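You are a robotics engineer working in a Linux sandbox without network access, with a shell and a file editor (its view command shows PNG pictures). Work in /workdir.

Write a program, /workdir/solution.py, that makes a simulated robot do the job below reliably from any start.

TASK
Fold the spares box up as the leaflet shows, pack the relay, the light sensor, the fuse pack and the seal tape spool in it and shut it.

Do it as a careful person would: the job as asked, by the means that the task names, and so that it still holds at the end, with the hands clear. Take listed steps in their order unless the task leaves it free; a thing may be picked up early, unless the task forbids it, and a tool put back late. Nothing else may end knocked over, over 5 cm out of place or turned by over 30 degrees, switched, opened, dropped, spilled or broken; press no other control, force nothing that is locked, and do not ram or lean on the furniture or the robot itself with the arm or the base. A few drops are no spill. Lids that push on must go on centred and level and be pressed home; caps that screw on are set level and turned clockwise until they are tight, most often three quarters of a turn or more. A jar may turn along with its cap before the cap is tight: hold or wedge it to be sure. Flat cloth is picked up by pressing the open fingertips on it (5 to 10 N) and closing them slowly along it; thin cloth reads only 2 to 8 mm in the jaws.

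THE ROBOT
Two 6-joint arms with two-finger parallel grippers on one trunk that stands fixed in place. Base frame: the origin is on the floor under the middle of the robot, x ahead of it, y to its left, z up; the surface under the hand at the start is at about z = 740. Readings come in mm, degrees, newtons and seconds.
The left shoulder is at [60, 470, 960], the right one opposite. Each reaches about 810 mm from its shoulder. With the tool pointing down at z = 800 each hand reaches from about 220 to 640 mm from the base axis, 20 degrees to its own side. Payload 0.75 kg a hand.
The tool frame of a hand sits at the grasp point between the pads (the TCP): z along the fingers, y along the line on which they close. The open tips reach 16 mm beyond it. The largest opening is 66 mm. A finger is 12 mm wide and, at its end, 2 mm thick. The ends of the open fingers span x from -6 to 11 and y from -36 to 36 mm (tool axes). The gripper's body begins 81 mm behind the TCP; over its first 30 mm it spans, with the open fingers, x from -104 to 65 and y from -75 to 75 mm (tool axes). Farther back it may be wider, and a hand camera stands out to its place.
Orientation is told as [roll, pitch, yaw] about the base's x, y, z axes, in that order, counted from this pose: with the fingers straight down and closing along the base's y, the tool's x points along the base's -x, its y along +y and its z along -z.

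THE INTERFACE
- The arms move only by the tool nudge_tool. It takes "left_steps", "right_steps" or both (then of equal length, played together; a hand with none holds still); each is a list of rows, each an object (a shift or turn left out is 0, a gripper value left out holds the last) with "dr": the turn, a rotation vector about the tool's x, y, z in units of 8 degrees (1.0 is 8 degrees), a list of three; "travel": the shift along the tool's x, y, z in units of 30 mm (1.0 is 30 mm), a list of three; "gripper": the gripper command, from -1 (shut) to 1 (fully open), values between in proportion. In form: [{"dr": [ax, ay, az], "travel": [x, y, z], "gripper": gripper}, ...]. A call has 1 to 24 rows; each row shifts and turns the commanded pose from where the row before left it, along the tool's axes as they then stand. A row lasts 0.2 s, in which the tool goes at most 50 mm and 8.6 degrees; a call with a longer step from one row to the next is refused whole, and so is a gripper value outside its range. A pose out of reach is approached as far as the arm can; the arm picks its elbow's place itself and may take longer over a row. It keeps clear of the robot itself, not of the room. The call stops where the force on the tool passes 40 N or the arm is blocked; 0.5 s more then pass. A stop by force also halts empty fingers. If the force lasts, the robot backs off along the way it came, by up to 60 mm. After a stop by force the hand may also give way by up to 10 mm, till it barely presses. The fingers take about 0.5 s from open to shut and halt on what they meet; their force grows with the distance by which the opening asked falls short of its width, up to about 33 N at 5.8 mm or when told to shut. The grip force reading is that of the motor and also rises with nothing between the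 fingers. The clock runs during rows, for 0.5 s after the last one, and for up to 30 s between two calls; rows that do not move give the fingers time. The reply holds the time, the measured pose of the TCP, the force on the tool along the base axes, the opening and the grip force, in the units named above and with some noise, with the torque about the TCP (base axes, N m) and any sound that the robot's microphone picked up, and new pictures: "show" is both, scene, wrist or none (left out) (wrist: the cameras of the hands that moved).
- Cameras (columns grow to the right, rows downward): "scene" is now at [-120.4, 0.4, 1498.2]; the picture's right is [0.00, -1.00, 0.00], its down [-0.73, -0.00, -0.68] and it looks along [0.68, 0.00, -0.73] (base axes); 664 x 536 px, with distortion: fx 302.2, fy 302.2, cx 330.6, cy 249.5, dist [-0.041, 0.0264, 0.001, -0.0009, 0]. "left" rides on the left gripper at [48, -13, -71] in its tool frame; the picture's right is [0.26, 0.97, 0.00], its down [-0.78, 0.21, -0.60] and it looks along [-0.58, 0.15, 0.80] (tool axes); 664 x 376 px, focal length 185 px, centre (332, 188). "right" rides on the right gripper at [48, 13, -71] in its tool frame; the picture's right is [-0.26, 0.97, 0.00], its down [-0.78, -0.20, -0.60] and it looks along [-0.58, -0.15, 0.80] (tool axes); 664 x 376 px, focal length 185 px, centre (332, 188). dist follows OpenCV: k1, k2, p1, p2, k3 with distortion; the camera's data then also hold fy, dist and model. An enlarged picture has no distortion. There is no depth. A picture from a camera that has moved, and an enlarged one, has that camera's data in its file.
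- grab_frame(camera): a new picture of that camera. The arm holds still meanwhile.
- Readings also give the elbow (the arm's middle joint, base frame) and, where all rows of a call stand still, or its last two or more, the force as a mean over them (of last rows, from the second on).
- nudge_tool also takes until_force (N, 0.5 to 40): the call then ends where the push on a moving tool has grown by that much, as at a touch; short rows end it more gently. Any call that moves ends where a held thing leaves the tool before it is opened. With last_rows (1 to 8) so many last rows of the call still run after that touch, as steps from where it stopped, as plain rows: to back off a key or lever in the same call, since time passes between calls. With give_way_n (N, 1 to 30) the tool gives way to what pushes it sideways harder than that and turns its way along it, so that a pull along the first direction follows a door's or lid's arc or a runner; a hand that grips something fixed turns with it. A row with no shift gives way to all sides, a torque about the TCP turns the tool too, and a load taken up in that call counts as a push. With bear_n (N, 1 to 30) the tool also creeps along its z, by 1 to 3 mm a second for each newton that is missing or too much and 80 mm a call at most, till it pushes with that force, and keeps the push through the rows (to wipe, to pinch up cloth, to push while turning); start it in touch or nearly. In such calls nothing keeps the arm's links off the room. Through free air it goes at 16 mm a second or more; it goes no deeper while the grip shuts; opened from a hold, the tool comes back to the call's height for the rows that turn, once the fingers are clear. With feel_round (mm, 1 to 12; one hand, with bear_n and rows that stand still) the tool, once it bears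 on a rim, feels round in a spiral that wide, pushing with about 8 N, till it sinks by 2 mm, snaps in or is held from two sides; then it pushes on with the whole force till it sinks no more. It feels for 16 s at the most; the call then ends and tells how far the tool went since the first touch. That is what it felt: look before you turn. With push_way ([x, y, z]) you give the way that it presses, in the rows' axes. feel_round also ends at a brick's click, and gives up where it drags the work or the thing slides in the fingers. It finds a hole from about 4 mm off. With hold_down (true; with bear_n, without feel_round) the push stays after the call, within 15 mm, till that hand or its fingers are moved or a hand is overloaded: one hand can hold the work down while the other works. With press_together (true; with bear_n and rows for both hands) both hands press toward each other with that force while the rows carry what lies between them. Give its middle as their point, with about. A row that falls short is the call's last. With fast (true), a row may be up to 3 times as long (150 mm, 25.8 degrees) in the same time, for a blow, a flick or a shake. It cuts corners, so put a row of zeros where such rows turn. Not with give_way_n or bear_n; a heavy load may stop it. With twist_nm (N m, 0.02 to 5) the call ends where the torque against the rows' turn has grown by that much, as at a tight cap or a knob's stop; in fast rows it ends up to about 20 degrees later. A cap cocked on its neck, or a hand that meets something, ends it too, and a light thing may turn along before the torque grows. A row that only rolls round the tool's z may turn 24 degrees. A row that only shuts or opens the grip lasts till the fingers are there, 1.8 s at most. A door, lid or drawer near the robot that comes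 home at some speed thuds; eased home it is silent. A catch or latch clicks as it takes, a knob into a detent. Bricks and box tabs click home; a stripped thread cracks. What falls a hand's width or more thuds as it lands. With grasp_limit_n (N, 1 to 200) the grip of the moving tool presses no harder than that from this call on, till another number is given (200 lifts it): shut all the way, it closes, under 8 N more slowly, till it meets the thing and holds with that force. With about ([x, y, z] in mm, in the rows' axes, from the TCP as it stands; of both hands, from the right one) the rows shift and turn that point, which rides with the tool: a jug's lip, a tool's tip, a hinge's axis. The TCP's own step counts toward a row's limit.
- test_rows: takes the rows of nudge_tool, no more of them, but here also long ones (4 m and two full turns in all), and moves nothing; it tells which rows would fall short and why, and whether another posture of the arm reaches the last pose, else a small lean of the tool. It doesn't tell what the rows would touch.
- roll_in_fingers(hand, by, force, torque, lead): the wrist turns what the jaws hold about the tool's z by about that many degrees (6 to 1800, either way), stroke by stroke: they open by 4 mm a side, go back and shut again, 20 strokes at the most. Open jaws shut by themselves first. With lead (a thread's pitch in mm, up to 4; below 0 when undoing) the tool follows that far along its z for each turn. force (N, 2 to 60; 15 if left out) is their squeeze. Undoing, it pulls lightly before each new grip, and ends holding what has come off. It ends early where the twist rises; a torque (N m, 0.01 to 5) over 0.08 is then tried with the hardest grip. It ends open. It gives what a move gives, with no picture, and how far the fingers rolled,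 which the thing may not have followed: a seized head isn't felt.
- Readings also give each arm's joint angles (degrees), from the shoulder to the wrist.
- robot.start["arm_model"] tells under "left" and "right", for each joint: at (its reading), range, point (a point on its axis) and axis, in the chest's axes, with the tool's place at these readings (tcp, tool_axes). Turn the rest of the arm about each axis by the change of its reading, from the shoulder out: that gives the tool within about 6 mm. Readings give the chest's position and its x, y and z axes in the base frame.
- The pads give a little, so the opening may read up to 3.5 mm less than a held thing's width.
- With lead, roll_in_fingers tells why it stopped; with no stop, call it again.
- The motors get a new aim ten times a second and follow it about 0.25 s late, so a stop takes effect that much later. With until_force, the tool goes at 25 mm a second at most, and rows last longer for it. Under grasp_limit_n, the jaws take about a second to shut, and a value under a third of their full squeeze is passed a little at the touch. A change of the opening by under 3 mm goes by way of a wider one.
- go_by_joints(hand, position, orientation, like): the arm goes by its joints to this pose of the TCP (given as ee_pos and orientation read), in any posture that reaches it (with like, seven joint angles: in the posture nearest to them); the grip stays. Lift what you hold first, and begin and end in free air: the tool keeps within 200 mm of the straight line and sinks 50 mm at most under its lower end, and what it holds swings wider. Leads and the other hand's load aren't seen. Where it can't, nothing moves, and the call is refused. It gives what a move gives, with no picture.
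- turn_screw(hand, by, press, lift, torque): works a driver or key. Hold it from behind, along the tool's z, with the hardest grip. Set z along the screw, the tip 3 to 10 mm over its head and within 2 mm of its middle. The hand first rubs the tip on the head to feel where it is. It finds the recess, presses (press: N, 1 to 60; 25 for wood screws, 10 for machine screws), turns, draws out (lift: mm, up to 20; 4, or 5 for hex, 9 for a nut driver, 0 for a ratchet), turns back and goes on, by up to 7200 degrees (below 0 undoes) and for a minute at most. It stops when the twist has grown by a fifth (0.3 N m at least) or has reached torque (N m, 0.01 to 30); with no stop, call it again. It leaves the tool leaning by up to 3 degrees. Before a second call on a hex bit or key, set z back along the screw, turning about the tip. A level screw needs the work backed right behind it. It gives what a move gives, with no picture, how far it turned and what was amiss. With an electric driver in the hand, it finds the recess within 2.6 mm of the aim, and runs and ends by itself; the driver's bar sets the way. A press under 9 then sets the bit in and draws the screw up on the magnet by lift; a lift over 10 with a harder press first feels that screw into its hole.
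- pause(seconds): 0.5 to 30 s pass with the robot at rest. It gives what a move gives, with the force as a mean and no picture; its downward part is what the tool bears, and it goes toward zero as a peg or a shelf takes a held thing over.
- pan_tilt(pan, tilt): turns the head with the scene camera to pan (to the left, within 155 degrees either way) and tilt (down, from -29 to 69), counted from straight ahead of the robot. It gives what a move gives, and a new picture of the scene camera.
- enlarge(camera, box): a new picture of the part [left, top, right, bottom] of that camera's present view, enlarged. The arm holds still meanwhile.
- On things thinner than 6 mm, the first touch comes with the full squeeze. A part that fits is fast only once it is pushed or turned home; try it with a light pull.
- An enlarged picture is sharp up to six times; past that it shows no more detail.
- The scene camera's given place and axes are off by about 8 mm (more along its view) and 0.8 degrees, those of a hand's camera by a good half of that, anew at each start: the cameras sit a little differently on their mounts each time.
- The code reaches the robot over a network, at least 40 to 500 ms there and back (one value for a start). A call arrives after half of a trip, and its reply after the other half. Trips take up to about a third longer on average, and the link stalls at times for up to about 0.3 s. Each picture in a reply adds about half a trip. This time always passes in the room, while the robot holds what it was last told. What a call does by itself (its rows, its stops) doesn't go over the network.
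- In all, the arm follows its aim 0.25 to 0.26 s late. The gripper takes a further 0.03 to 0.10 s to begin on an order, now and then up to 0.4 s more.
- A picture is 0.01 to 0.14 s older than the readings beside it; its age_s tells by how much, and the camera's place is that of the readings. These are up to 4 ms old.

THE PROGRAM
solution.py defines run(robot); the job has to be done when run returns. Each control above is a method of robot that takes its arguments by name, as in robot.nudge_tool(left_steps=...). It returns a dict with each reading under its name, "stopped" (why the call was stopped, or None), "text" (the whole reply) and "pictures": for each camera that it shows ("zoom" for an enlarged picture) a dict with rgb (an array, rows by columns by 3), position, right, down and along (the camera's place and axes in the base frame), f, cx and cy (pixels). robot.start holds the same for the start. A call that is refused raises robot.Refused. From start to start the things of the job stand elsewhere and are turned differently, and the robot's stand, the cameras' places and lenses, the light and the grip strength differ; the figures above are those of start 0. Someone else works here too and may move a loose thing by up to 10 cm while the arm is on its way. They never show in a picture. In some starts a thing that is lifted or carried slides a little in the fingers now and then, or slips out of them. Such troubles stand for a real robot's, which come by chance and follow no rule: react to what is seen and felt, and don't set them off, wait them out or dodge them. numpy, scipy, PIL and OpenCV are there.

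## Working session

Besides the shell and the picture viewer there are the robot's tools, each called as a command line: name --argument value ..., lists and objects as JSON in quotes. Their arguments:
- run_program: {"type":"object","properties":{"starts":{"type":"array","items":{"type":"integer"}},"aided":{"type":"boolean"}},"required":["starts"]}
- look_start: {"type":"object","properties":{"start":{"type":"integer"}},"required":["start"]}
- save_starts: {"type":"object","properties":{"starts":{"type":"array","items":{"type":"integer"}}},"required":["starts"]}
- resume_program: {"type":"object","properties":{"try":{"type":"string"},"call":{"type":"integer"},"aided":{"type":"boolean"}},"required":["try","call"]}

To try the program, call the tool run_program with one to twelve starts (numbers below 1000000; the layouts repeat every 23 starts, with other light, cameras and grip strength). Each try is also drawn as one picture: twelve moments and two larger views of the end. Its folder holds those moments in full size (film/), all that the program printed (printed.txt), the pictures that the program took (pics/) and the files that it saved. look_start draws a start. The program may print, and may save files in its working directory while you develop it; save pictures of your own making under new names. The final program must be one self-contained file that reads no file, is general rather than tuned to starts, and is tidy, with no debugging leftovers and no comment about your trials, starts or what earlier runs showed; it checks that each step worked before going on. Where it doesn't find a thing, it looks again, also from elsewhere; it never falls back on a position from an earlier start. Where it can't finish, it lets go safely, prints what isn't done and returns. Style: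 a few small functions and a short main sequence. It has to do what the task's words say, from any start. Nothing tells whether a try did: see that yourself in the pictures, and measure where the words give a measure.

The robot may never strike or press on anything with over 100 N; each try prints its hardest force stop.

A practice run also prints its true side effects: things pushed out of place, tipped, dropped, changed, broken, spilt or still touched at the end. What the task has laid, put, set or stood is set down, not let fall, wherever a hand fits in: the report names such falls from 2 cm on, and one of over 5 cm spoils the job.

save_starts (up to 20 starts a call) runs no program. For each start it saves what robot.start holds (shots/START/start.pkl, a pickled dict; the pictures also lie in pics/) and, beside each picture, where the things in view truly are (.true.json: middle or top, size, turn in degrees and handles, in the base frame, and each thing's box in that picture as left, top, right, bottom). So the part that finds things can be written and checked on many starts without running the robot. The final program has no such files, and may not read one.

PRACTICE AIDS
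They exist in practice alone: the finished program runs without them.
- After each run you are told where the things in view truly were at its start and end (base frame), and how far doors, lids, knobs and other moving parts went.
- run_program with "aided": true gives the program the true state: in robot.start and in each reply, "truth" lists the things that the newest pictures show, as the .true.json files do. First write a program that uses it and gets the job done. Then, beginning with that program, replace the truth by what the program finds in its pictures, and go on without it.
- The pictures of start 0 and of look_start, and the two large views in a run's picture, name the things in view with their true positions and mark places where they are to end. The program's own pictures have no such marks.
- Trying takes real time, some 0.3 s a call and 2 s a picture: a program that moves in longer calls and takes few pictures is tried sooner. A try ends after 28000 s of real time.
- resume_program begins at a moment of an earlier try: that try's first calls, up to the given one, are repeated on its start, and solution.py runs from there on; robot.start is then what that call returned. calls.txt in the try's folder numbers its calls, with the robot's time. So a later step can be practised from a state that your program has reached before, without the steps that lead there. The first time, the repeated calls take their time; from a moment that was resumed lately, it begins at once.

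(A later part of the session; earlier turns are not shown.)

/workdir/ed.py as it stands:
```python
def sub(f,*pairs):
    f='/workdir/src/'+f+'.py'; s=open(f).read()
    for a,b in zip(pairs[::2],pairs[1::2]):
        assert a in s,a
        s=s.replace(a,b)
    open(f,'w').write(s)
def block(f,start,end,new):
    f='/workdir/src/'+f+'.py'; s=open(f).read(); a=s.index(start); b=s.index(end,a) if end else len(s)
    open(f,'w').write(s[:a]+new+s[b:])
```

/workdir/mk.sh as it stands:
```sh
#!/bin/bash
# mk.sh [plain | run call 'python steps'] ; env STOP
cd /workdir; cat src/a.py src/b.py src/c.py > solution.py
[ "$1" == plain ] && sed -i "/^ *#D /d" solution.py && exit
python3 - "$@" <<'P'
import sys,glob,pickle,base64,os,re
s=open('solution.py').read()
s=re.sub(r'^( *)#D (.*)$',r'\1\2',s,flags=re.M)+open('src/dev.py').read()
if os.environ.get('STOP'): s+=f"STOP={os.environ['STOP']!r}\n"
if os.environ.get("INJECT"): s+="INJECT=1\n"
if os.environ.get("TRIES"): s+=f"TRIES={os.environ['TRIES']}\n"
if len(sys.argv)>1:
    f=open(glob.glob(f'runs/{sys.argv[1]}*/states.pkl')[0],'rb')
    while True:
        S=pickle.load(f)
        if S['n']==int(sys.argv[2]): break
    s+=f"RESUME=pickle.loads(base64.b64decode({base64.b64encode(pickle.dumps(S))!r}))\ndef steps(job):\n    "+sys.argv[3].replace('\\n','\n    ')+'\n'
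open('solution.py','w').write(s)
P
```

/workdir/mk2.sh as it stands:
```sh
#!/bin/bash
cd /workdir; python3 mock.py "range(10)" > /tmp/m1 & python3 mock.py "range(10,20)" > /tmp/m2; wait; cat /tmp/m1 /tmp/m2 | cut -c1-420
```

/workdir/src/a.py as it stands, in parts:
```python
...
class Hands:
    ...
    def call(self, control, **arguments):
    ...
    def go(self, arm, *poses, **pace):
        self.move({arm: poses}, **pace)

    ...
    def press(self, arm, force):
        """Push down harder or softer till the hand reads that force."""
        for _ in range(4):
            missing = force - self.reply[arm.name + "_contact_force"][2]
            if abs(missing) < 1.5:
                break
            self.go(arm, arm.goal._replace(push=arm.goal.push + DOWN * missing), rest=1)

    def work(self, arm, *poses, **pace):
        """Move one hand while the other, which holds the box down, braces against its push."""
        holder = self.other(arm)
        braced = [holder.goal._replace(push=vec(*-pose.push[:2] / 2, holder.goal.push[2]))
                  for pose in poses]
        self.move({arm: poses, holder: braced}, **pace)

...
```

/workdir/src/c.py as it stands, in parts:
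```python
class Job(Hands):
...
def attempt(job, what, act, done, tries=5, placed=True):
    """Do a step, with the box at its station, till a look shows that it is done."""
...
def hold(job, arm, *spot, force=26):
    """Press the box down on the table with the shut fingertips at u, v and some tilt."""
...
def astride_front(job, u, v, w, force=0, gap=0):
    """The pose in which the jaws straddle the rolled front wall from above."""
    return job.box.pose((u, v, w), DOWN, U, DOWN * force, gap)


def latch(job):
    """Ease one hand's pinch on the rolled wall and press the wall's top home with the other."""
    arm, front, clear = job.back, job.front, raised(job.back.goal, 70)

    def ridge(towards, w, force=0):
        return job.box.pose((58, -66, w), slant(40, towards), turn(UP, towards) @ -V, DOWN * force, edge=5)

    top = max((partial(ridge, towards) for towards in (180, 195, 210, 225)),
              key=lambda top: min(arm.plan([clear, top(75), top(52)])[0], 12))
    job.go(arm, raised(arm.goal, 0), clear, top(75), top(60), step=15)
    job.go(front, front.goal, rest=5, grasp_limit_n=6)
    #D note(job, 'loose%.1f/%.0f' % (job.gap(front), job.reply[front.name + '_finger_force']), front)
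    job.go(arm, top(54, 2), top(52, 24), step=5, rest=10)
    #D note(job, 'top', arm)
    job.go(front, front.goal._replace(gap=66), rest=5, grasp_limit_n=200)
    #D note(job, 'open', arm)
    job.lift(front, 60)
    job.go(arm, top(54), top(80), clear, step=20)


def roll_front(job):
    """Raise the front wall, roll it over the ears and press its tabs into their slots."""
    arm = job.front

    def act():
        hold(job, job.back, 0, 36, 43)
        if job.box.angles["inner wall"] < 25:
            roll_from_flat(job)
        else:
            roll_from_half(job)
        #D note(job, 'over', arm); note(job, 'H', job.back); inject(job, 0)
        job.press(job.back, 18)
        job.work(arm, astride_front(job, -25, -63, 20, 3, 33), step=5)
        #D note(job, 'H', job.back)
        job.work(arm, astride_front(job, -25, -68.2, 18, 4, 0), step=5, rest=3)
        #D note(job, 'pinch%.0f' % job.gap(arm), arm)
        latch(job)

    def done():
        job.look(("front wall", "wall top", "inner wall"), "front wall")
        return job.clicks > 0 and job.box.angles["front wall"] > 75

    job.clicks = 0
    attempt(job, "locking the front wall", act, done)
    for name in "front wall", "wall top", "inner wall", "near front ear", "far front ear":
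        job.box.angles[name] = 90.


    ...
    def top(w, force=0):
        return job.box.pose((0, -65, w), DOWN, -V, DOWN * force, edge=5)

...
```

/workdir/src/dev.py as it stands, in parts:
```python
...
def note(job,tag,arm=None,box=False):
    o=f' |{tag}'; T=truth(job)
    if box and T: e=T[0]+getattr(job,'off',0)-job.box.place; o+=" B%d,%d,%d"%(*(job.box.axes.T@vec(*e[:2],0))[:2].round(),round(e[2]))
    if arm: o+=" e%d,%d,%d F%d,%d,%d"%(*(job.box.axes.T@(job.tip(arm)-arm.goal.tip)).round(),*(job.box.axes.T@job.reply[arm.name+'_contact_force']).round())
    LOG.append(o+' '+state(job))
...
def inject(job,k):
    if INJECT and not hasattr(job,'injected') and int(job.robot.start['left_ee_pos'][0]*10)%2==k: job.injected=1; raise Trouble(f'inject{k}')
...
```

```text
truly, at the start (base frame, mm): spares box middle [431.0, -57.0, 741.0], turned 143.0 degrees; relay middle [568.0, 263.0, 750.0], turned 136.0 degrees; spares box inside top [430.0, -58.0, 743.0], turned 143.0 degrees; light sensor middle [529.0, 327.0, 749.0], turned -22.0 degrees; fuse pack middle [594.0, -271.0, 749.0], turned 169.0 degrees; seal tape spool middle [383.0, -414.0, 748.0], turned -24.0 degrees; spares box lid middle [319.0, -205.0, 741.0], turned to -0.0 degrees (shut 90.0, open 0.0); spares box left lid wing middle [397.0, -268.0, 741.0], turned to 0.0 degrees (shut 90.0, open 0.0); spares box back wall middle [374.0, -133.0, 741.0], turned to -0.0 degrees (shut 90.0, open 0.0); spares box lid flap middle [267.0, -274.0, 741.0], turned to 0.0 degrees (shut 90.0, open 0.0); spares box left back ear middle [462.0, -199.0, 741.0], turned to 0.0 degrees (shut 90.0, open 0.0); spares box right lid wing middle [237.0, -147.0, 741.0], turned to 0.0 degrees (shut 90.0, open 0.0); spares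 box right front ear middle [402.0, 88.0, 741.0], turned to -0.0 degrees (shut 90.0, open 0.0); spares box right back ear middle [286.0, -66.0, 741.0], turned to 0.0 degrees (shut 90.0, open 0.0); spares box right side middle [343.0, 10.0, 741.0], turned to 0.0 degrees (shut 90.0, open 0.0); spares box left side middle [520.0, -124.0, 741.0], turned to 0.0 degrees (shut 90.0, open 0.0)
truly, at the end (base frame, mm): spares box middle [412.0, 17.0, 742.0], turned 179.0 degrees; relay middle [568.0, 263.0, 750.0], turned 136.0 degrees; spares box inside top [412.0, 15.0, 743.0], turned 179.0 degrees; light sensor middle [529.0, 327.0, 749.0], turned -22.0 degrees; fuse pack middle [594.0, -271.0, 749.0], turned 169.0 degrees; seal tape spool middle [383.0, -414.0, 748.0], turned -24.0 degrees; spares box wall top middle [413.0, 85.0, 790.0], turned to 89.0 degrees (shut 90.0, open 0.0); spares box lid flap middle [407.0, -255.0, 741.0], turned to -0.0 degrees (shut 90.0, open 0.0); spares box right lid wing middle [309.0, -171.0, 742.0], turned to 0.1 degrees (shut 90.0, open 0.0); spares box right front ear middle [356.0, 86.0, 765.0], turned to 89.6 degrees (shut 90.0, open 0.0); spares box lid middle [409.0, -169.0, 741.0], turned to 0.0 degrees (shut 90.0, open 0.0); spares box front wall middle [413.0, 89.0, 766.0], turned to 89.4 degrees (shut 90.0, open 0.0); spares box inner wall middle [413.0, 82.0, 766.0], turned to 90.1 degrees (shut 90.0, open 0.0); spares box right back ear middle [351.0, -48.0, 765.0], turned to 95.9 degrees (shut 90.0, open 0.0); spares box right side middle [325.0, 18.0, 766.0], turned to 90.5 degrees (shut 90.0, open 0.0); spares box back wall middle [410.0, -79.0, 742.0], turned to -0.0 degrees (shut 90.0, open 0.0)
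truly, parts that move: spares box lid turns from 90 (shut) to 0 (open) degrees: -0 at the start, -0.1 to -0 on the way, 0 at the end; spares box left lid wing turns from 90 (shut) to 0 (open) degrees: 0 at the start, 0 to 0.1 on the way, 0.1 at the end; spares box back wall turns from 90 (shut) to 0 (open) degrees: -0 at the start, -0.9 to 0.3 on the way, -0 at the end; spares box lid flap turns from 90 (shut) to 0 (open) degrees: 0 at the start, 0 to 0 on the way, -0 at the end; spares box left back ear turns from 90 (shut) to 0 (open) degrees: 0 at the start, -64.2 to 165.3 on the way, 96.6 at the end; spares box right lid wing turns from 90 (shut) to 0 (open) degrees: 0 at the start, 0 to 0.1 on the way, 0.1 at the end; spares box right front ear turns from 90 (shut) to 0 (open) degrees: -0 at the start, -73.7 to 165.9 on the way, 89.6 at the end; spares box right back ear turns from 90 (shut) to 0 (open) degrees: 0 at the start, -76.6 to 163.4 on the way, 95.9 at the end
264 locking the front wall: inject0
271 locking the front wall: not yet
297 locking the front wall: not yet
333 Not done: dev stop, and the steps after it.
333 calls 666 s

start 83: the program ran to its end; ended at 594 s after 339 calls; force stops 1, the hardest at 40 N; side effects: none; picture: runs/090_start83/film.png
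truly, at the start (base frame, mm): spares box middle [441.0, 60.0, 741.0], turned -172.0 degrees; relay middle [364.0, 315.0, 750.0], turned -6.0 degrees; spares box inside top [441.0, 58.0, 743.0], turned -172.0 degrees; light sensor middle [571.0, 279.0, 749.0], turned 104.0 degrees; fuse pack middle [523.0, -368.0, 749.0], turned -173.0 degrees; seal tape spool middle [412.0, -331.0, 748.0], turned -111.0 degrees; spares box right lid wing middle [368.0, -141.0, 741.0], turned to 0.0 degrees (shut 90.0, open 0.0); spares box lid flap middle [479.0, -210.0, 741.0], turned to 0.0 degrees (shut 90.0, open 0.0); spares box lid middle [467.0, -124.0, 741.0], turned to -0.0 degrees (shut 90.0, open 0.0); spares box right front ear middle [317.0, 141.0, 741.0], turned to -0.0 degrees (shut 90.0, open 0.0); spares box right back ear middle [345.0, -50.0, 741.0], turned to 0.0 degrees (shut 90.0, open 0.0); spares box right side middle [331.0, 44.0, 741.0], turned to 0.0 degrees (shut 90.0, open 0.0); spares box back wall middle [454.0, -35.0, 741.0], turned to -0.0 degrees (shut 90.0, open 0.0); spares box front wall middle [427.0, 155.0, 741.0], turned to -0.0 degrees (shut 90.0, open 0.0); spares box wall top middle [423.0, 182.0, 741.0], turned to -0.0 degrees (shut 90.0, open 0.0); spares box left lid wing middle [566.0, -113.0, 741.0], turned to 0.0 degrees (shut 90.0, open 0.0)
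truly, at the end (base frame, mm): spares box middle [413.0, 25.0, 742.0], turned -179.0 degrees; relay middle [364.0, 315.0, 750.0], turned -6.0 degrees; spares box inside top [413.0, 23.0, 743.0], turned -179.0 degrees; light sensor middle [571.0, 279.0, 749.0], turned 104.0 degrees; fuse pack middle [523.0, -368.0, 749.0], turned -173.0 degrees; seal tape spool middle [412.0, -331.0, 748.0], turned -111.0 degrees; spares box wall top middle [412.0, 94.0, 790.0], turned to 81.4 degrees (shut 90.0, open 0.0); spares box lid flap middle [417.0, -247.0, 741.0], turned to -0.0 degrees (shut 90.0, open 0.0); spares box right lid wing middle [316.0, -166.0, 742.0], turned to 0.4 degrees (shut 90.0, open 0.0); spares box right front ear middle [355.0, 93.0, 765.0], turned to 89.6 degrees (shut 90.0, open 0.0); spares box front wall middle [412.0, 97.0, 766.0], turned to 89.5 degrees (shut 90.0, open 0.0); spares box lid middle [416.0, -161.0, 741.0], turned to 0.0 degrees (shut 90.0, open 0.0); spares box inner wall middle [412.0, 90.0, 767.0], turned to 97.6 degrees (shut 90.0, open 0.0); spares box right back ear middle [355.0, -42.0, 765.0], turned to 94.1 degrees (shut 90.0, open 0.0); spares box left front ear middle [469.0, 94.0, 765.0], turned to 89.6 degrees (shut 90.0, open 0.0); spares box right side middle [327.0, 24.0, 766.0], turned to 90.1 degrees (shut 90.0, open 0.0)
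truly, parts that move: spares box right lid wing turns from 90 (shut) to 0 (open) degrees: 0 at the start, 0 to 0.4 on the way, 0.4 at the end; spares box lid flap turns from 90 (shut) to 0 (open) degrees: 0 at the start, 0 to 0 on the way, -0 at the end; spares box lid turns from 90 (shut) to 0 (open) degrees: -0 at the start, -0.1 to 0.2 on the way, 0 at the end; spares box right front ear turns from 90 (shut) to 0 (open) degrees: -0 at the start, -33.6 to 164.9 on the way, 89.6 at the end; spares box right back ear turns from 90 (shut) to 0 (open) degrees: 0 at the start, -33.6 to 163.5 on the way, 94.1 at the end; spares box right side turns from 90 (shut) to 0 (open) degrees: 0 at the start, 0 to 148.1 on the way, 90.1 at the end; spares box back wall turns from 90 (shut) to 0 (open) degrees: -0 at the start, -1.5 to 1.2 on the way, -0 at the end; spares box front wall turns from 90 (shut) to 0 (open) degrees: -0 at the start, -0 to 91.4 on the way, 89.5 at the end
273 locking the front wall: inject0
280 locking the front wall: not yet
302 locking the front wall: not yet
332 locking the front wall: stopped in row 12 (right hand): the force on the tool passed its limit at 40 N
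339 Not done: dev stop, and the steps after it.
339 calls 593 s
```

```bash
cd /workdir && cat > lt.sh <<'E'
#!/bin/bash
# lt.sh RUN : pinch/latch lines
for d in runs/$1_*; do echo -n "${d##*start}: "; awk '/locking/{f=1} /packing/{f=0} f' $d/log.txt | tr '\n' ' ' | sed 's/ERR\[[^]]*\]//g; s/ [fn][a-z]e:[0-9]*//g; s/ [fn]s:[0-9]*//g; s/ tilt[0-9]//g' | grep -o "|pinch[^|]*|loose[^|]*|\?\(top[^|]*\)\?" | sed 's/|open.*//; s/heard: click, click/CLICK/; s/ F[-0-9]*,[-0-9]*,\([-0-9]*\)/ F\1/g; s/ fw:9[01]//g; s/ fw:89//g' | cut -c1-130 | sed '2,$s/^/      /'; done
E
chmod +x lt.sh; ./lt.sh 090
```

```text
46: |pinch20 e7,5,-2 F2 iw:69 wt:92 |loose8.9/8 e2,1,-2 F2 iw:113 wt:67 CLICK |top e1,0,0 F35 iw:89 wt:91 
47: |pinch37 e15,12,-4 F1 iw:107 wt:23 |loose38.4/7 e1,-3,-4 F0 iw:98 wt:33 |top e1,-2,-1 F34 wt:35 
      |pinch8 e6,1,-3 F1 iw:111 wt:69 |loose8.9/7 e4,-1,-3 F0 CLICK |top e2,-3,2 F37 iw:89 wt:92 
48: |pinch20 e6,5,-1 F2 iw:69 wt:92 |loose9.1/7 e3,0,-1 F-1 iw:107 wt:73 CLICK |top e1,0,1 F35 iw:89 wt:92 
49: |pinch21 e6,4,-1 F2 iw:65 wt:95 |loose20.5/8 e3,2,-1 F0 iw:67 wt:93 |top e2,-2,1 F33 
      |pinch19 e4,4,-4 F0 iw:79 |loose16.1/7 e3,1,-3 F0 iw:92 wt:77 |top e2,-1,3 F36 
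      |pinch13 e4,1,-3 F4 iw:103 wt:70 |loose9.1/7 e2,-1,-3 F2 iw:109 CLICK |top e1,-2,2 F35 iw:89 wt:91 
50: |pinch36 e16,11,0 F4 iw:122 wt:10 |loose37.2/7 e4,-2,-1 F0 iw:110 wt:23 |top e1,3,-6 F32 
      |pinch8 e3,-1,-5 F0 iw:121 wt:58 |loose8.7/7 e3,-3,-5 F0 iw:120 wt:60 CLICK |top e0,0,0 F33 iw:98 wt:82 
51: |pinch20 e7,3,-3 F0 iw:76 wt:87 |loose8.3/20 e1,-2,-3 F0 iw:109 wt:71 CLICK |top e2,0,1 F36 iw:96 wt:85 
52: |pinch37 e16,13,2 F4 iw:121 wt:4 |loose38.3/8 e3,0,1 F1 iw:110 wt:18 |top e1,0,-3 F33 
      |pinch8 e3,2,-4 F1 iw:119 wt:61 |loose8.6/7 e2,0,-4 F0 CLICK |top e1,0,1 F32 iw:96 wt:85 
53: |pinch29 e17,7,-12 F0 fw:88 iw:124 wt:20 |loose27.0/7 e4,-9,-11 F-1 iw:122 wt:27 |top e2,2,-4 F33 iw:112 wt:37 
      |pinch8 e2,-1,-3 F0 iw:112 wt:68 |loose8.6/7 e2,-2,-3 F0 CLICK |top e1,-1,2 F35 iw:90 wt:90 
56: |pinch25 e17,7,-14 F-4 iw:123 wt:30 |loose21.9/7 e3,-6,-11 F-2 wt:35 |top e3,1,-3 F34 
      |pinch8 e3,0,-6 F0 iw:111 wt:69 |loose9.0/7 e3,-2,-6 F0 CLICK |top e0,1,1 F35 iw:87 wt:93 
83: |pinch30 e16,8,-10 F-1 fw:87 iw:122 wt:22 |loose26.5/6 e2,-6,-9 F0 iw:124 wt:26 |top e2,3,-4 F35 iw:114 wt:36 
      |pinch8 e5,-1,-8 F1 iw:120 wt:59 |loose8.9/7 e3,-2,-8 F0 CLICK [locking the front wall: stopped in row 12 (right hand): the force 
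```

```bash
cd /workdir && python3 - <<'E'
from ed import *
block('c','''        hold(job, job.back, 0, 36, 43)''','''        #D note(job, 'pinch''','''        hold(job, job.back, 0, 36, 43)
        roll, w = (roll_from_flat, 12) if job.box.angles["inner wall"] < 25 else (roll_from_half, 18)
        roll(job)
        #D note(job, 'over', arm); note(job, 'H', job.back); inject(job, 0)
        job.press(job.back, 18)
        job.work(arm, astride_front(job, -25, -62, w + 2, 3, 33), step=5)
        job.work(arm, astride_front(job, -25, -68.2, w, 4, 0), step=5, rest=3)
''')
sub('c','''    job.go(arm, top(54, 2), top(52, 24), step=5, rest=10)
''','''    job.go(arm, top(54, 2), top(52, 18), step=5, rest=3)
    job.press(arm, 35)
    job.call("pause", seconds=1.5)
''','attempt(job, "locking the front wall", act, done)','attempt(job, "locking the front wall", act, done, tries=7)')
E
./mk2.sh | grep FAIL; ./mk.sh && python3 -c "import solution"
```

```text
(no output)
```

run_program --starts '[83,78,49,56,81,88,87,64,65,57]' --aided true

```text
start 83: the program ran to its end; ended at 943 s after 526 calls; force stops 0; side effects: none; picture: runs/091_start83/film.png
truly, at the start (base frame, mm): spares box middle [441.0, 60.0, 741.0], turned -172.0 degrees; relay middle [364.0, 315.0, 750.0], turned -6.0 degrees; spares box inside top [441.0, 58.0, 743.0], turned -172.0 degrees; light sensor middle [571.0, 279.0, 749.0], turned 104.0 degrees; fuse pack middle [523.0, -368.0, 749.0], turned -173.0 degrees; seal tape spool middle [412.0, -331.0, 748.0], turned -111.0 degrees; spares box right lid wing middle [368.0, -141.0, 741.0], turned to 0.0 degrees (shut 90.0, open 0.0); spares box lid flap middle [479.0, -210.0, 741.0], turned to 0.0 degrees (shut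 90.0, open 0.0); spares box lid middle [467.0, -124.0, 741.0], turned to -0.0 degrees (shut 90.0, open 0.0); spares box right front ear middle [317.0, 141.0, 741.0], turned to -0.0 degrees (shut 90.0, open 0.0); spares box right back ear middle [345.0, -50.0, 741.0], turned to 0.0 degrees (shut 90.0, open 0.0); spares box right side middle [331.0, 44.0, 741.0], turned to 0.0 degrees (shut 90.0, open 0.0); spares box back wall middle [454.0, -35.0, 741.0], turned to -0.0 degrees (shut 90.0, open 0.0); spares box front wall middle [427.0, 155.0, 741.0], turned to -0.0 degrees (shut 90.0, open 0.0); spares box wall top middle [423.0, 182.0, 741.0], turned to -0.0 degrees (shut 90.0, open 0.0); spares box left lid wing middle [566.0, -113.0, 741.0], turned to 0.0 degrees (shut 90.0, open 0.0)
truly, at the end (base frame, mm): spares box middle [419.0, 20.0, 741.0], turned -172.0 degrees; spares box inside top [420.0, 18.0, 743.0], turned -172.0 degrees; light sensor middle [459.0, 47.0, 752.0], turned 96.0 degrees; fuse pack middle [372.0, 30.0, 752.0], turned -82.0 degrees; spares box wall top middle [410.0, 88.0, 789.0], turned to 93.4 degrees (shut 90.0, open 0.0); spares box right front ear middle [354.0, 80.0, 766.0], turned to 89.6 degrees (shut 90.0, open 0.0); spares box front wall middle [410.0, 91.0, 766.0], turned to 89.4 degrees (shut 90.0, open 0.0); spares box inner wall middle [411.0, 84.0, 765.0], turned to 85.8 degrees (shut 90.0, open 0.0); spares box lid flap middle [411.0, 79.0, 768.0], turned to 86.3 degrees (shut 90.0, open 0.0); spares box back wall middle [429.0, -52.0, 766.0], turned to 87.5 degrees (shut 90.0, open 0.0); spares box lid middle [420.0, 13.0, 788.0], turned to 93.3 degrees (shut 90.0, open 0.0); spares box right lid wing middle [341.0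, 5.0, 770.0], turned to 96.7 degrees (shut 90.0, open 0.0); spares box right side middle [334.0, 8.0, 766.0], turned to 89.8 degrees (shut 90.0, open 0.0); spares box left lid wing middle [497.0, 26.0, 771.0], turned to 102.5 degrees (shut 90.0, open 0.0); spares box left side middle [505.0, 31.0, 766.0], turned to 89.9 degrees (shut 90.0, open 0.0)
truly, parts that move: spares box right lid wing turns from 90 (shut) to 0 (open) degrees: 0 at the start, 0 to 165 on the way, 96.7 at the end; spares box lid flap turns from 90 (shut) to 0 (open) degrees: 0 at the start, 0 to 134.5 on the way, 86.3 at the end; spares box lid turns from 90 (shut) to 0 (open) degrees: -0 at the start, -0.9 to 94.9 on the way, 93.3 at the end; spares box right front ear turns from 90 (shut) to 0 (open) degrees: -0 at the start, -29.6 to 164.1 on the way, 89.6 at the end; spares box right back ear turns from 90 (shut) to 0 (open) degrees: 0 at the start, -29.5 to 161.8 on the way, 89.9 at the end; spares box right side turns from 90 (shut) to 0 (open) degrees: 0 at the start, 0 to 147.1 on the way, 89.8 at the end; spares box back wall turns from 90 (shut) to 0 (open) degrees: -0 at the start, -1.2 to 90.6 on the way, 87.5 at the end; spares box front wall turns from 90 (shut) to 0 (open) degrees: -0 at the start, -0 to 91.3 on the way, 89.4 at the end
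526 The box is folded, packed and shut.
526 calls 938 s

start 78: the program ran to its end; ended at 1235 s after 578 calls; force stops 1, the hardest at 41 N; side effects: none; picture: runs/091_start78/film.png
truly, at the start (base frame, mm): spares box middle [469.0, 86.0, 741.0], turned 149.0 degrees; relay middle [366.0, 324.0, 750.0], turned 112.0 degrees; spares box inside top [468.0, 84.0, 743.0], turned 149.0 degrees; light sensor middle [654.0, 343.0, 749.0], turned 145.0 degrees; fuse pack middle [595.0, -365.0, 749.0], turned -83.0 degrees; seal tape spool middle [375.0, -349.0, 748.0], turned 9.0 degrees; spares box lid flap middle [329.0, -148.0, 741.0], turned to 0.0 degrees (shut 90.0, open 0.0); spares box lid middle [374.0, -74.0, 741.0], turned to 0.0 degrees (shut 90.0, open 0.0); spares box right lid wing middle [286.0, -25.0, 741.0], turned to 0.0 degrees (shut 90.0, open 0.0); spares box right side middle [374.0, 143.0, 741.0], turned to 0.0 degrees (shut 90.0, open 0.0); spares box right front ear middle [425.0, 226.0, 741.0], turned to -0.0 degrees (shut 90.0, open 0.0); spares box left lid wing middle [458.0, -128.0, 741.0], turned to 0.0 degrees (shut 90.0, open 0.0); spares box back wall middle [420.0, 4.0, 741.0], turned to -0.0 degrees (shut 90.0, open 0.0); spares box right back ear middle [326.0, 61.0, 741.0], turned to 0.0 degrees (shut 90.0, open 0.0); spares box front wall middle [519.0, 168.0, 741.0], turned to -0.0 degrees (shut 90.0, open 0.0); spares box wall top middle [533.0, 192.0, 741.0], turned to -0.0 degrees (shut 90.0, open 0.0)
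truly, at the end (base frame, mm): spares box middle [413.0, 17.0, 741.0], turned -172.0 degrees; spares box inside top [414.0, 15.0, 743.0], turned -172.0 degrees; light sensor middle [454.0, 45.0, 752.0], turned 98.0 degrees; spares box wall top middle [404.0, 85.0, 789.0], turned to 92.4 degrees (shut 90.0, open 0.0); spares box right front ear middle [347.0, 77.0, 766.0], turned to 89.6 degrees (shut 90.0, open 0.0); spares box front wall middle [404.0, 88.0, 766.0], turned to 89.4 degrees (shut 90.0, open 0.0); spares box inner wall middle [405.0, 81.0, 766.0], turned to 86.8 degrees (shut 90.0, open 0.0); spares box lid flap middle [405.0, 77.0, 768.0], turned to 86.5 degrees (shut 90.0, open 0.0); spares box right back ear middle [364.0, -58.0, 766.0], turned to 91.8 degrees (shut 90.0, open 0.0); spares box back wall middle [424.0, -55.0, 766.0], turned to 87.6 degrees (shut 90.0, open 0.0); spares box lid middle [414.0, 10.0, 789.0], turned to 93.2 degrees (shut 90.0, open 0.0); spares box right lid wing middle [335.0, 2.0, 771.0], turned to 98.4 degrees (shut 90.0, open 0.0); spares box right side middle [328.0, 5.0, 766.0], turned to 89.8 degrees (shut 90.0, open 0.0); spares box left lid wing middle [491.0, 24.0, 771.0], turned to 102.9 degrees (shut 90.0, open 0.0); spares box left side middle [499.0, 29.0, 766.0], turned to 89.9 degrees (shut 90.0, open 0.0)
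truly, parts that move: spares box lid flap turns from 90 (shut) to 0 (open) degrees: 0 at the start, 0 to 139.6 on the way, 86.5 at the end; spares box lid turns from 90 (shut) to 0 (open) degrees: 0 at the start, -0.9 to 93.6 on the way, 93.2 at the end; spares box right lid wing turns from 90 (shut) to 0 (open) degrees: 0 at the start, 0 to 165 on the way, 98.4 at the end; spares box right side turns from 90 (shut) to 0 (open) degrees: 0 at the start, 0 to 158.7 on the way, 89.8 at the end; spares box right front ear turns from 90 (shut) to 0 (open) degrees: -0 at the start, -71.9 to 164.7 on the way, 89.6 at the end; spares box left lid wing turns from 90 (shut) to 0 (open) degrees: 0 at the start, 0 to 172 on the way, 102.9 at the end; spares box back wall turns from 90 (shut) to 0 (open) degrees: -0 at the start, -1.3 to 90.6 on the way, 87.6 at the end; spares box right back ear turns from 90 (shut) to 0 (open) degrees: 0 at the start, -71.9 to 166.5 on the way, 91.8 at the end
277 locking the front wall: stopped in row 4 (right hand): the force on the tool passed its limit at 41 N
284 locking the front wall: not yet
327 moved 80
328 packing the relay: not yet
578 The box is folded, packed and shut.
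578 calls 1229 s

start 49: the program ran to its end; ended at 1079 s after 549 calls; force stops 0; side effects: none; picture: runs/091_start49/film.png
truly, at the start (base frame, mm): spares box middle [408.0, -30.0, 741.0], turned 7.0 degrees; relay middle [418.0, 323.0, 750.0], turned -177.0 degrees; spares box inside top [408.0, -28.0, 743.0], turned 7.0 degrees; light sensor middle [662.0, 258.0, 749.0], turned 22.0 degrees; fuse pack middle [433.0, -308.0, 749.0], turned 10.0 degrees; seal tape spool middle [562.0, -346.0, 748.0], turned 73.0 degrees; spares box left lid wing middle [284.0, 145.0, 741.0], turned to 0.0 degrees (shut 90.0, open 0.0); spares box lid middle [384.0, 155.0, 741.0], turned to 0.0 degrees (shut 90.0, open 0.0); spares box back wall middle [396.0, 65.0, 741.0], turned to -0.0 degrees (shut 90.0, open 0.0); spares box left back ear middle [286.0, 50.0, 741.0], turned to 0.0 degrees (shut 90.0, open 0.0); spares box lid flap middle [373.0, 240.0, 741.0], turned to 0.0 degrees (shut 90.0, open 0.0); spares box right lid wing middle [483.0, 171.0, 741.0], turned to 0.0 degrees (shut 90.0, open 0.0); spares box left front ear middle [311.0, -141.0, 741.0], turned to -0.0 degrees (shut 90.0, open 0.0); spares box left side middle [298.0, -44.0, 741.0], turned to 0.0 degrees (shut 90.0, open 0.0); spares box right back ear middle [505.0, 79.0, 741.0], turned to 0.0 degrees (shut 90.0, open 0.0); spares box wall top middle [424.0, -152.0, 741.0], turned to -0.0 degrees (shut 90.0, open 0.0)
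truly, at the end (base frame, mm): spares box middle [417.0, -9.0, 741.0], turned -10.0 degrees; spares box inside top [418.0, -8.0, 743.0], turned -10.0 degrees; light sensor middle [372.0, -22.0, 752.0], turned -97.0 degrees; spares box wall top middle [406.0, -77.0, 790.0], turned to 89.9 degrees (shut 90.0, open 0.0); spares box left front ear middle [349.0, -67.0, 766.0], turned to 89.6 degrees (shut 90.0, open 0.0); spares box front wall middle [405.0, -80.0, 766.0], turned to 89.4 degrees (shut 90.0, open 0.0); spares box lid flap middle [407.0, -69.0, 770.0], turned to 87.4 degrees (shut 90.0, open 0.0); spares box left back ear middle [370.0, 67.0, 766.0], turned to 91.5 degrees (shut 90.0, open 0.0); spares box inner wall middle [406.0, -73.0, 766.0], turned to 89.2 degrees (shut 90.0, open 0.0); spares box back wall middle [430.0, 62.0, 766.0], turned to 87.5 degrees (shut 90.0, open 0.0); spares box lid middle [418.0, -2.0, 790.0], turned to 92.3 degrees (shut 90.0, open 0.0); spares box left lid wing middle [339.0, 8.0, 772.0], turned to 97.0 degrees (shut 90.0, open 0.0); spares box left side middle [332.0, 5.0, 766.0], turned to 89.8 degrees (shut 90.0, open 0.0); spares box right lid wing middle [495.0, -18.0, 772.0], turned to 102.7 degrees (shut 90.0, open 0.0)
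truly, parts that move: spares box left lid wing turns from 90 (shut) to 0 (open) degrees: 0 at the start, 0 to 162.7 on the way, 97 at the end; spares box lid turns from 90 (shut) to 0 (open) degrees: 0 at the start, -1.2 to 93.8 on the way, 92.3 at the end; spares box back wall turns from 90 (shut) to 0 (open) degrees: -0 at the start, -1.3 to 90.7 on the way, 87.5 at the end; spares box left back ear turns from 90 (shut) to 0 (open) degrees: 0 at the start, -66 to 163.6 on the way, 91.5 at the end; spares box lid flap turns from 90 (shut) to 0 (open) degrees: 0 at the start, 0 to 139.4 on the way, 87.4 at the end; spares box right lid wing turns from 90 (shut) to 0 (open) degrees: 0 at the start, 0 to 172 on the way, 102.7 at the end; spares box left front ear turns from 90 (shut) to 0 (open) degrees: -0 at the start, -63.9 to 163.7 on the way, 89.6 at the end; spares box left side turns from 90 (shut) to 0 (open) degrees: 0 at the start, 0 to 156.9 on the way, 89.8 at the end
285 locking the front wall: not yet
549 The box is folded, packed and shut.
549 calls 1075 s

start 56: the program ran to its end; ended at 1102 s after 531 calls; force stops 0; side effects: none; picture: runs/091_start56/film.png
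truly, at the start (base frame, mm): spares box middle [433.0, -15.0, 741.0], turned -148.0 degrees; relay middle [362.0, 213.0, 750.0], turned -139.0 degrees; spares box inside top [434.0, -16.0, 743.0], turned -148.0 degrees; light sensor middle [464.0, 378.0, 749.0], turned -33.0 degrees; fuse pack middle [479.0, -332.0, 749.0], turned 163.0 degrees; seal tape spool middle [385.0, -316.0, 748.0], turned 149.0 degrees; spares box left front ear middle [476.0, 126.0, 741.0], turned to -0.0 degrees (shut 90.0, open 0.0); spares box inner wall middle [354.0, 113.0, 741.0], turned to 0.0 degrees (shut 90.0, open 0.0); spares box wall top middle [368.0, 90.0, 741.0], turned to -0.0 degrees (shut 90.0, open 0.0); spares box right back ear middle [388.0, -154.0, 741.0], turned to 0.0 degrees (shut 90.0, open 0.0); spares box front wall middle [383.0, 67.0, 741.0], turned to -0.0 degrees (shut 90.0, open 0.0); spares box right lid wing middle [446.0, -228.0, 741.0], turned to 0.0 degrees (shut 90.0, open 0.0); spares box right side middle [338.0, -73.0, 741.0], turned to 0.0 degrees (shut 90.0, open 0.0); spares box back wall middle [483.0, -96.0, 741.0], turned to -0.0 degrees (shut 90.0, open 0.0); spares box lid middle [530.0, -173.0, 741.0], turned to -0.0 degrees (shut 90.0, open 0.0); spares box left side middle [527.0, 43.0, 741.0], turned to 0.0 degrees (shut 90.0, open 0.0)
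truly, at the end (base frame, mm): spares box middle [415.0, 7.0, 741.0], turned -171.0 degrees; spares box inside top [416.0, 5.0, 743.0], turned -171.0 degrees; light sensor middle [456.0, 24.0, 752.0], turned -80.0 degrees; spares box wall top middle [404.0, 75.0, 789.0], turned to 92.5 degrees (shut 90.0, open 0.0); spares box right back ear middle [367.0, -69.0, 766.0], turned to 91.6 degrees (shut 90.0, open 0.0); spares box right front ear middle [348.0, 65.0, 766.0], turned to 89.6 degrees (shut 90.0, open 0.0); spares box front wall middle [404.0, 78.0, 766.0], turned to 89.4 degrees (shut 90.0, open 0.0); spares box lid flap middle [406.0, 67.0, 770.0], turned to 87.2 degrees (shut 90.0, open 0.0); spares box inner wall middle [405.0, 71.0, 766.0], turned to 86.7 degrees (shut 90.0, open 0.0); spares box back wall middle [427.0, -65.0, 766.0], turned to 87.6 degrees (shut 90.0, open 0.0); spares box right lid wing middle [337.0, -10.0, 771.0], turned to 97.5 degrees (shut 90.0, open 0.0); spares box lid middle [417.0, 0.0, 789.0], turned to 92.4 degrees (shut 90.0, open 0.0); spares box right side middle [330.0, -7.0, 766.0], turned to 89.8 degrees (shut 90.0, open 0.0)
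truly, parts that move: spares box left front ear turns from 90 (shut) to 0 (open) degrees: -0 at the start, -53.9 to 164.7 on the way, 89.6 at the end; spares box inner wall turns from 90 (shut) to 0 (open) degrees: 0 at the start, 0 to 110 on the way, 86.7 at the end; spares box wall top turns from 90 (shut) to 0 (open) degrees: -0 at the start, -0 to 96.8 on the way, 92.5 at the end; spares box right back ear turns from 90 (shut) to 0 (open) degrees: 0 at the start, -76.2 to 164.2 on the way, 91.6 at the end; spares box front wall turns from 90 (shut) to 0 (open) degrees: -0 at the start, -0 to 91.4 on the way, 89.4 at the end; spares box right lid wing turns from 90 (shut) to 0 (open) degrees: 0 at the start, 0 to 163.8 on the way, 97.5 at the end; spares box right side turns from 90 (shut) to 0 (open) degrees: 0 at the start, 0 to 160.1 on the way, 89.8 at the end; spares box back wall turns from 90 (shut) to 0 (open) degrees: -0 at the start, -0.9 to 89.1 on the way, 87.6 at the end
531 The box is folded, packed and shut.
531 calls 1096 s

start 81: the program ran to its end; ended at 1161 s after 529 calls; force stops 0; side effects: none; picture: runs/091_start81/film.png
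truly, at the start (base frame, mm): spares box middle [407.0, 50.0, 741.0], turned -162.0 degrees; relay middle [303.0, 290.0, 750.0], turned 164.0 degrees; spares box inside top [407.0, 49.0, 743.0], turned -162.0 degrees; light sensor middle [389.0, 335.0, 749.0], turned -69.0 degrees; fuse pack middle [549.0, -311.0, 749.0], turned -9.0 degrees; seal tape spool middle [321.0, -372.0, 748.0], turned 14.0 degrees; spares box right back ear middle [332.0, -75.0, 741.0], turned to 0.0 degrees (shut 90.0, open 0.0); spares box right lid wing middle [371.0, -161.0, 741.0], turned to 0.0 degrees (shut 90.0, open 0.0); spares box back wall middle [437.0, -41.0, 741.0], turned to -0.0 degrees (shut 90.0, open 0.0); spares box lid middle [465.0, -126.0, 741.0], turned to -0.0 degrees (shut 90.0, open 0.0); spares box right side middle [302.0, 16.0, 741.0], turned to 0.0 degrees (shut 90.0, open 0.0); spares box lid flap middle [492.0, -208.0, 741.0], turned to 0.0 degrees (shut 90.0, open 0.0); spares box left lid wing middle [561.0, -98.0, 741.0], turned to 0.0 degrees (shut 90.0, open 0.0); spares box left back ear middle [541.0, -5.0, 741.0], turned to 0.0 degrees (shut 90.0, open 0.0); spares box right front ear middle [271.0, 108.0, 741.0], turned to -0.0 degrees (shut 90.0, open 0.0); spares box front wall middle [377.0, 141.0, 741.0], turned to -0.0 degrees (shut 90.0, open 0.0)
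truly, at the end (base frame, mm): spares box middle [430.0, 3.0, 741.0], turned -170.0 degrees; spares box inside top [431.0, 1.0, 743.0], turned -170.0 degrees; light sensor middle [469.0, 21.0, 752.0], turned -82.0 degrees; fuse pack middle [388.0, 9.0, 752.0], turned -80.0 degrees; spares box wall top middle [418.0, 70.0, 789.0], turned to 92.4 degrees (shut 90.0, open 0.0); spares box right back ear middle [384.0, -74.0, 766.0], turned to 91.5 degrees (shut 90.0, open 0.0); spares box right front ear middle [362.0, 60.0, 766.0], turned to 89.6 degrees (shut 90.0, open 0.0); spares box front wall middle [418.0, 74.0, 766.0], turned to 89.4 degrees (shut 90.0, open 0.0); spares box lid flap middle [420.0, 62.0, 770.0], turned to 87.2 degrees (shut 90.0, open 0.0); spares box inner wall middle [419.0, 67.0, 766.0], turned to 86.8 degrees (shut 90.0, open 0.0); spares box back wall middle [443.0, -69.0, 766.0], turned to 87.5 degrees (shut 90.0, open 0.0); spares box right lid wing middle [353.0, -15.0, 772.0], turned to 96.9 degrees (shut 90.0, open 0.0); spares box lid middle [432.0, -4.0, 790.0], turned to 92.4 degrees (shut 90.0, open 0.0); spares box right side middle [345.0, -12.0, 766.0], turned to 89.7 degrees (shut 90.0, open 0.0); spares box left back ear middle [501.0, -53.0, 766.0], turned to 91.0 degrees (shut 90.0, open 0.0)
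truly, parts that move: spares box right back ear turns from 90 (shut) to 0 (open) degrees: 0 at the start, -65.7 to 164.4 on the way, 91.5 at the end; spares box right lid wing turns from 90 (shut) to 0 (open) degrees: 0 at the start, 0 to 163 on the way, 96.9 at the end; spares box back wall turns from 90 (shut) to 0 (open) degrees: -0 at the start, -0.9 to 90.5 on the way, 87.5 at the end; spares box lid turns from 90 (shut) to 0 (open) degrees: -0 at the start, -1.7 to 92.8 on the way, 92.4 at the end; spares box right side turns from 90 (shut) to 0 (open) degrees: 0 at the start, 0 to 156.8 on the way, 89.7 at the end; spares box lid flap turns from 90 (shut) to 0 (open) degrees: 0 at the start, 0 to 135.5 on the way, 87.2 at the end; spares box left lid wing turns from 90 (shut) to 0 (open) degrees: 0 at the start, 0 to 172 on the way, 102.8 at the end; spares box left back ear turns from 90 (shut) to 0 (open) degrees: 0 at the start, -49.9 to 164.4 on the way, 91 at the end
529 The box is folded, packed and shut.
529 calls 1155 s

start 88: the program ran to its end; ended at 1024 s after 517 calls; force stops 0; side effects: none; picture: runs/091_start88/film.png
truly, at the start (base frame, mm): spares box middle [421.0, 35.0, 741.0], turned 173.0 degrees; relay middle [395.0, 363.0, 750.0], turned -28.0 degrees; spares box inside top [421.0, 33.0, 743.0], turned 173.0 degrees; light sensor middle [548.0, 375.0, 749.0], turned -155.0 degrees; fuse pack middle [286.0, -350.0, 749.0], turned 38.0 degrees; seal tape spool middle [447.0, -420.0, 748.0], turned -107.0 degrees; spares box front wall middle [433.0, 130.0, 741.0], turned to -0.0 degrees (shut 90.0, open 0.0); spares box wall top middle [436.0, 157.0, 741.0], turned to -0.0 degrees (shut 90.0, open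 0.0); spares box right front ear middle [323.0, 144.0, 741.0], turned to -0.0 degrees (shut 90.0, open 0.0); spares box inner wall middle [439.0, 184.0, 741.0], turned to 0.0 degrees (shut 90.0, open 0.0); spares box right side middle [311.0, 48.0, 741.0], turned to 0.0 degrees (shut 90.0, open 0.0); spares box left front ear middle [543.0, 118.0, 741.0], turned to -0.0 degrees (shut 90.0, open 0.0); spares box left side middle [531.0, 22.0, 741.0], turned to 0.0 degrees (shut 90.0, open 0.0); spares box back wall middle [410.0, -60.0, 741.0], turned to -0.0 degrees (shut 90.0, open 0.0); spares box right back ear middle [300.0, -47.0, 741.0], turned to 0.0 degrees (shut 90.0, open 0.0); spares box right lid wing middle [299.0, -141.0, 741.0], turned to 0.0 degrees (shut 90.0, open 0.0)
truly, at the end (base frame, mm): spares box middle [418.0, 8.0, 741.0], turned -169.0 degrees; spares box inside top [418.0, 7.0, 743.0], turned -169.0 degrees; light sensor middle [455.0, 39.0, 752.0], turned 101.0 degrees; spares box wall top middle [404.0, 75.0, 789.0], turned to 92.5 degrees (shut 90.0, open 0.0); spares box right back ear middle [372.0, -70.0, 766.0], turned to 91.6 degrees (shut 90.0, open 0.0); spares box right front ear middle [348.0, 64.0, 766.0], turned to 89.6 degrees (shut 90.0, open 0.0); spares box front wall middle [404.0, 79.0, 766.0], turned to 89.4 degrees (shut 90.0, open 0.0); spares box lid flap middle [406.0, 67.0, 770.0], turned to 87.3 degrees (shut 90.0, open 0.0); spares box inner wall middle [405.0, 72.0, 766.0], turned to 86.7 degrees (shut 90.0, open 0.0); spares box back wall middle [432.0, -63.0, 766.0], turned to 87.5 degrees (shut 90.0, open 0.0); spares box right lid wing middle [340.0, -11.0, 772.0], turned to 97.9 degrees (shut 90.0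, open 0.0); spares box lid middle [419.0, 1.0, 790.0], turned to 92.4 degrees (shut 90.0, open 0.0); spares box right side middle [333.0, -9.0, 766.0], turned to 89.7 degrees (shut 90.0, open 0.0); spares box left lid wing middle [495.0, 19.0, 772.0], turned to 102.7 degrees (shut 90.0, open 0.0)
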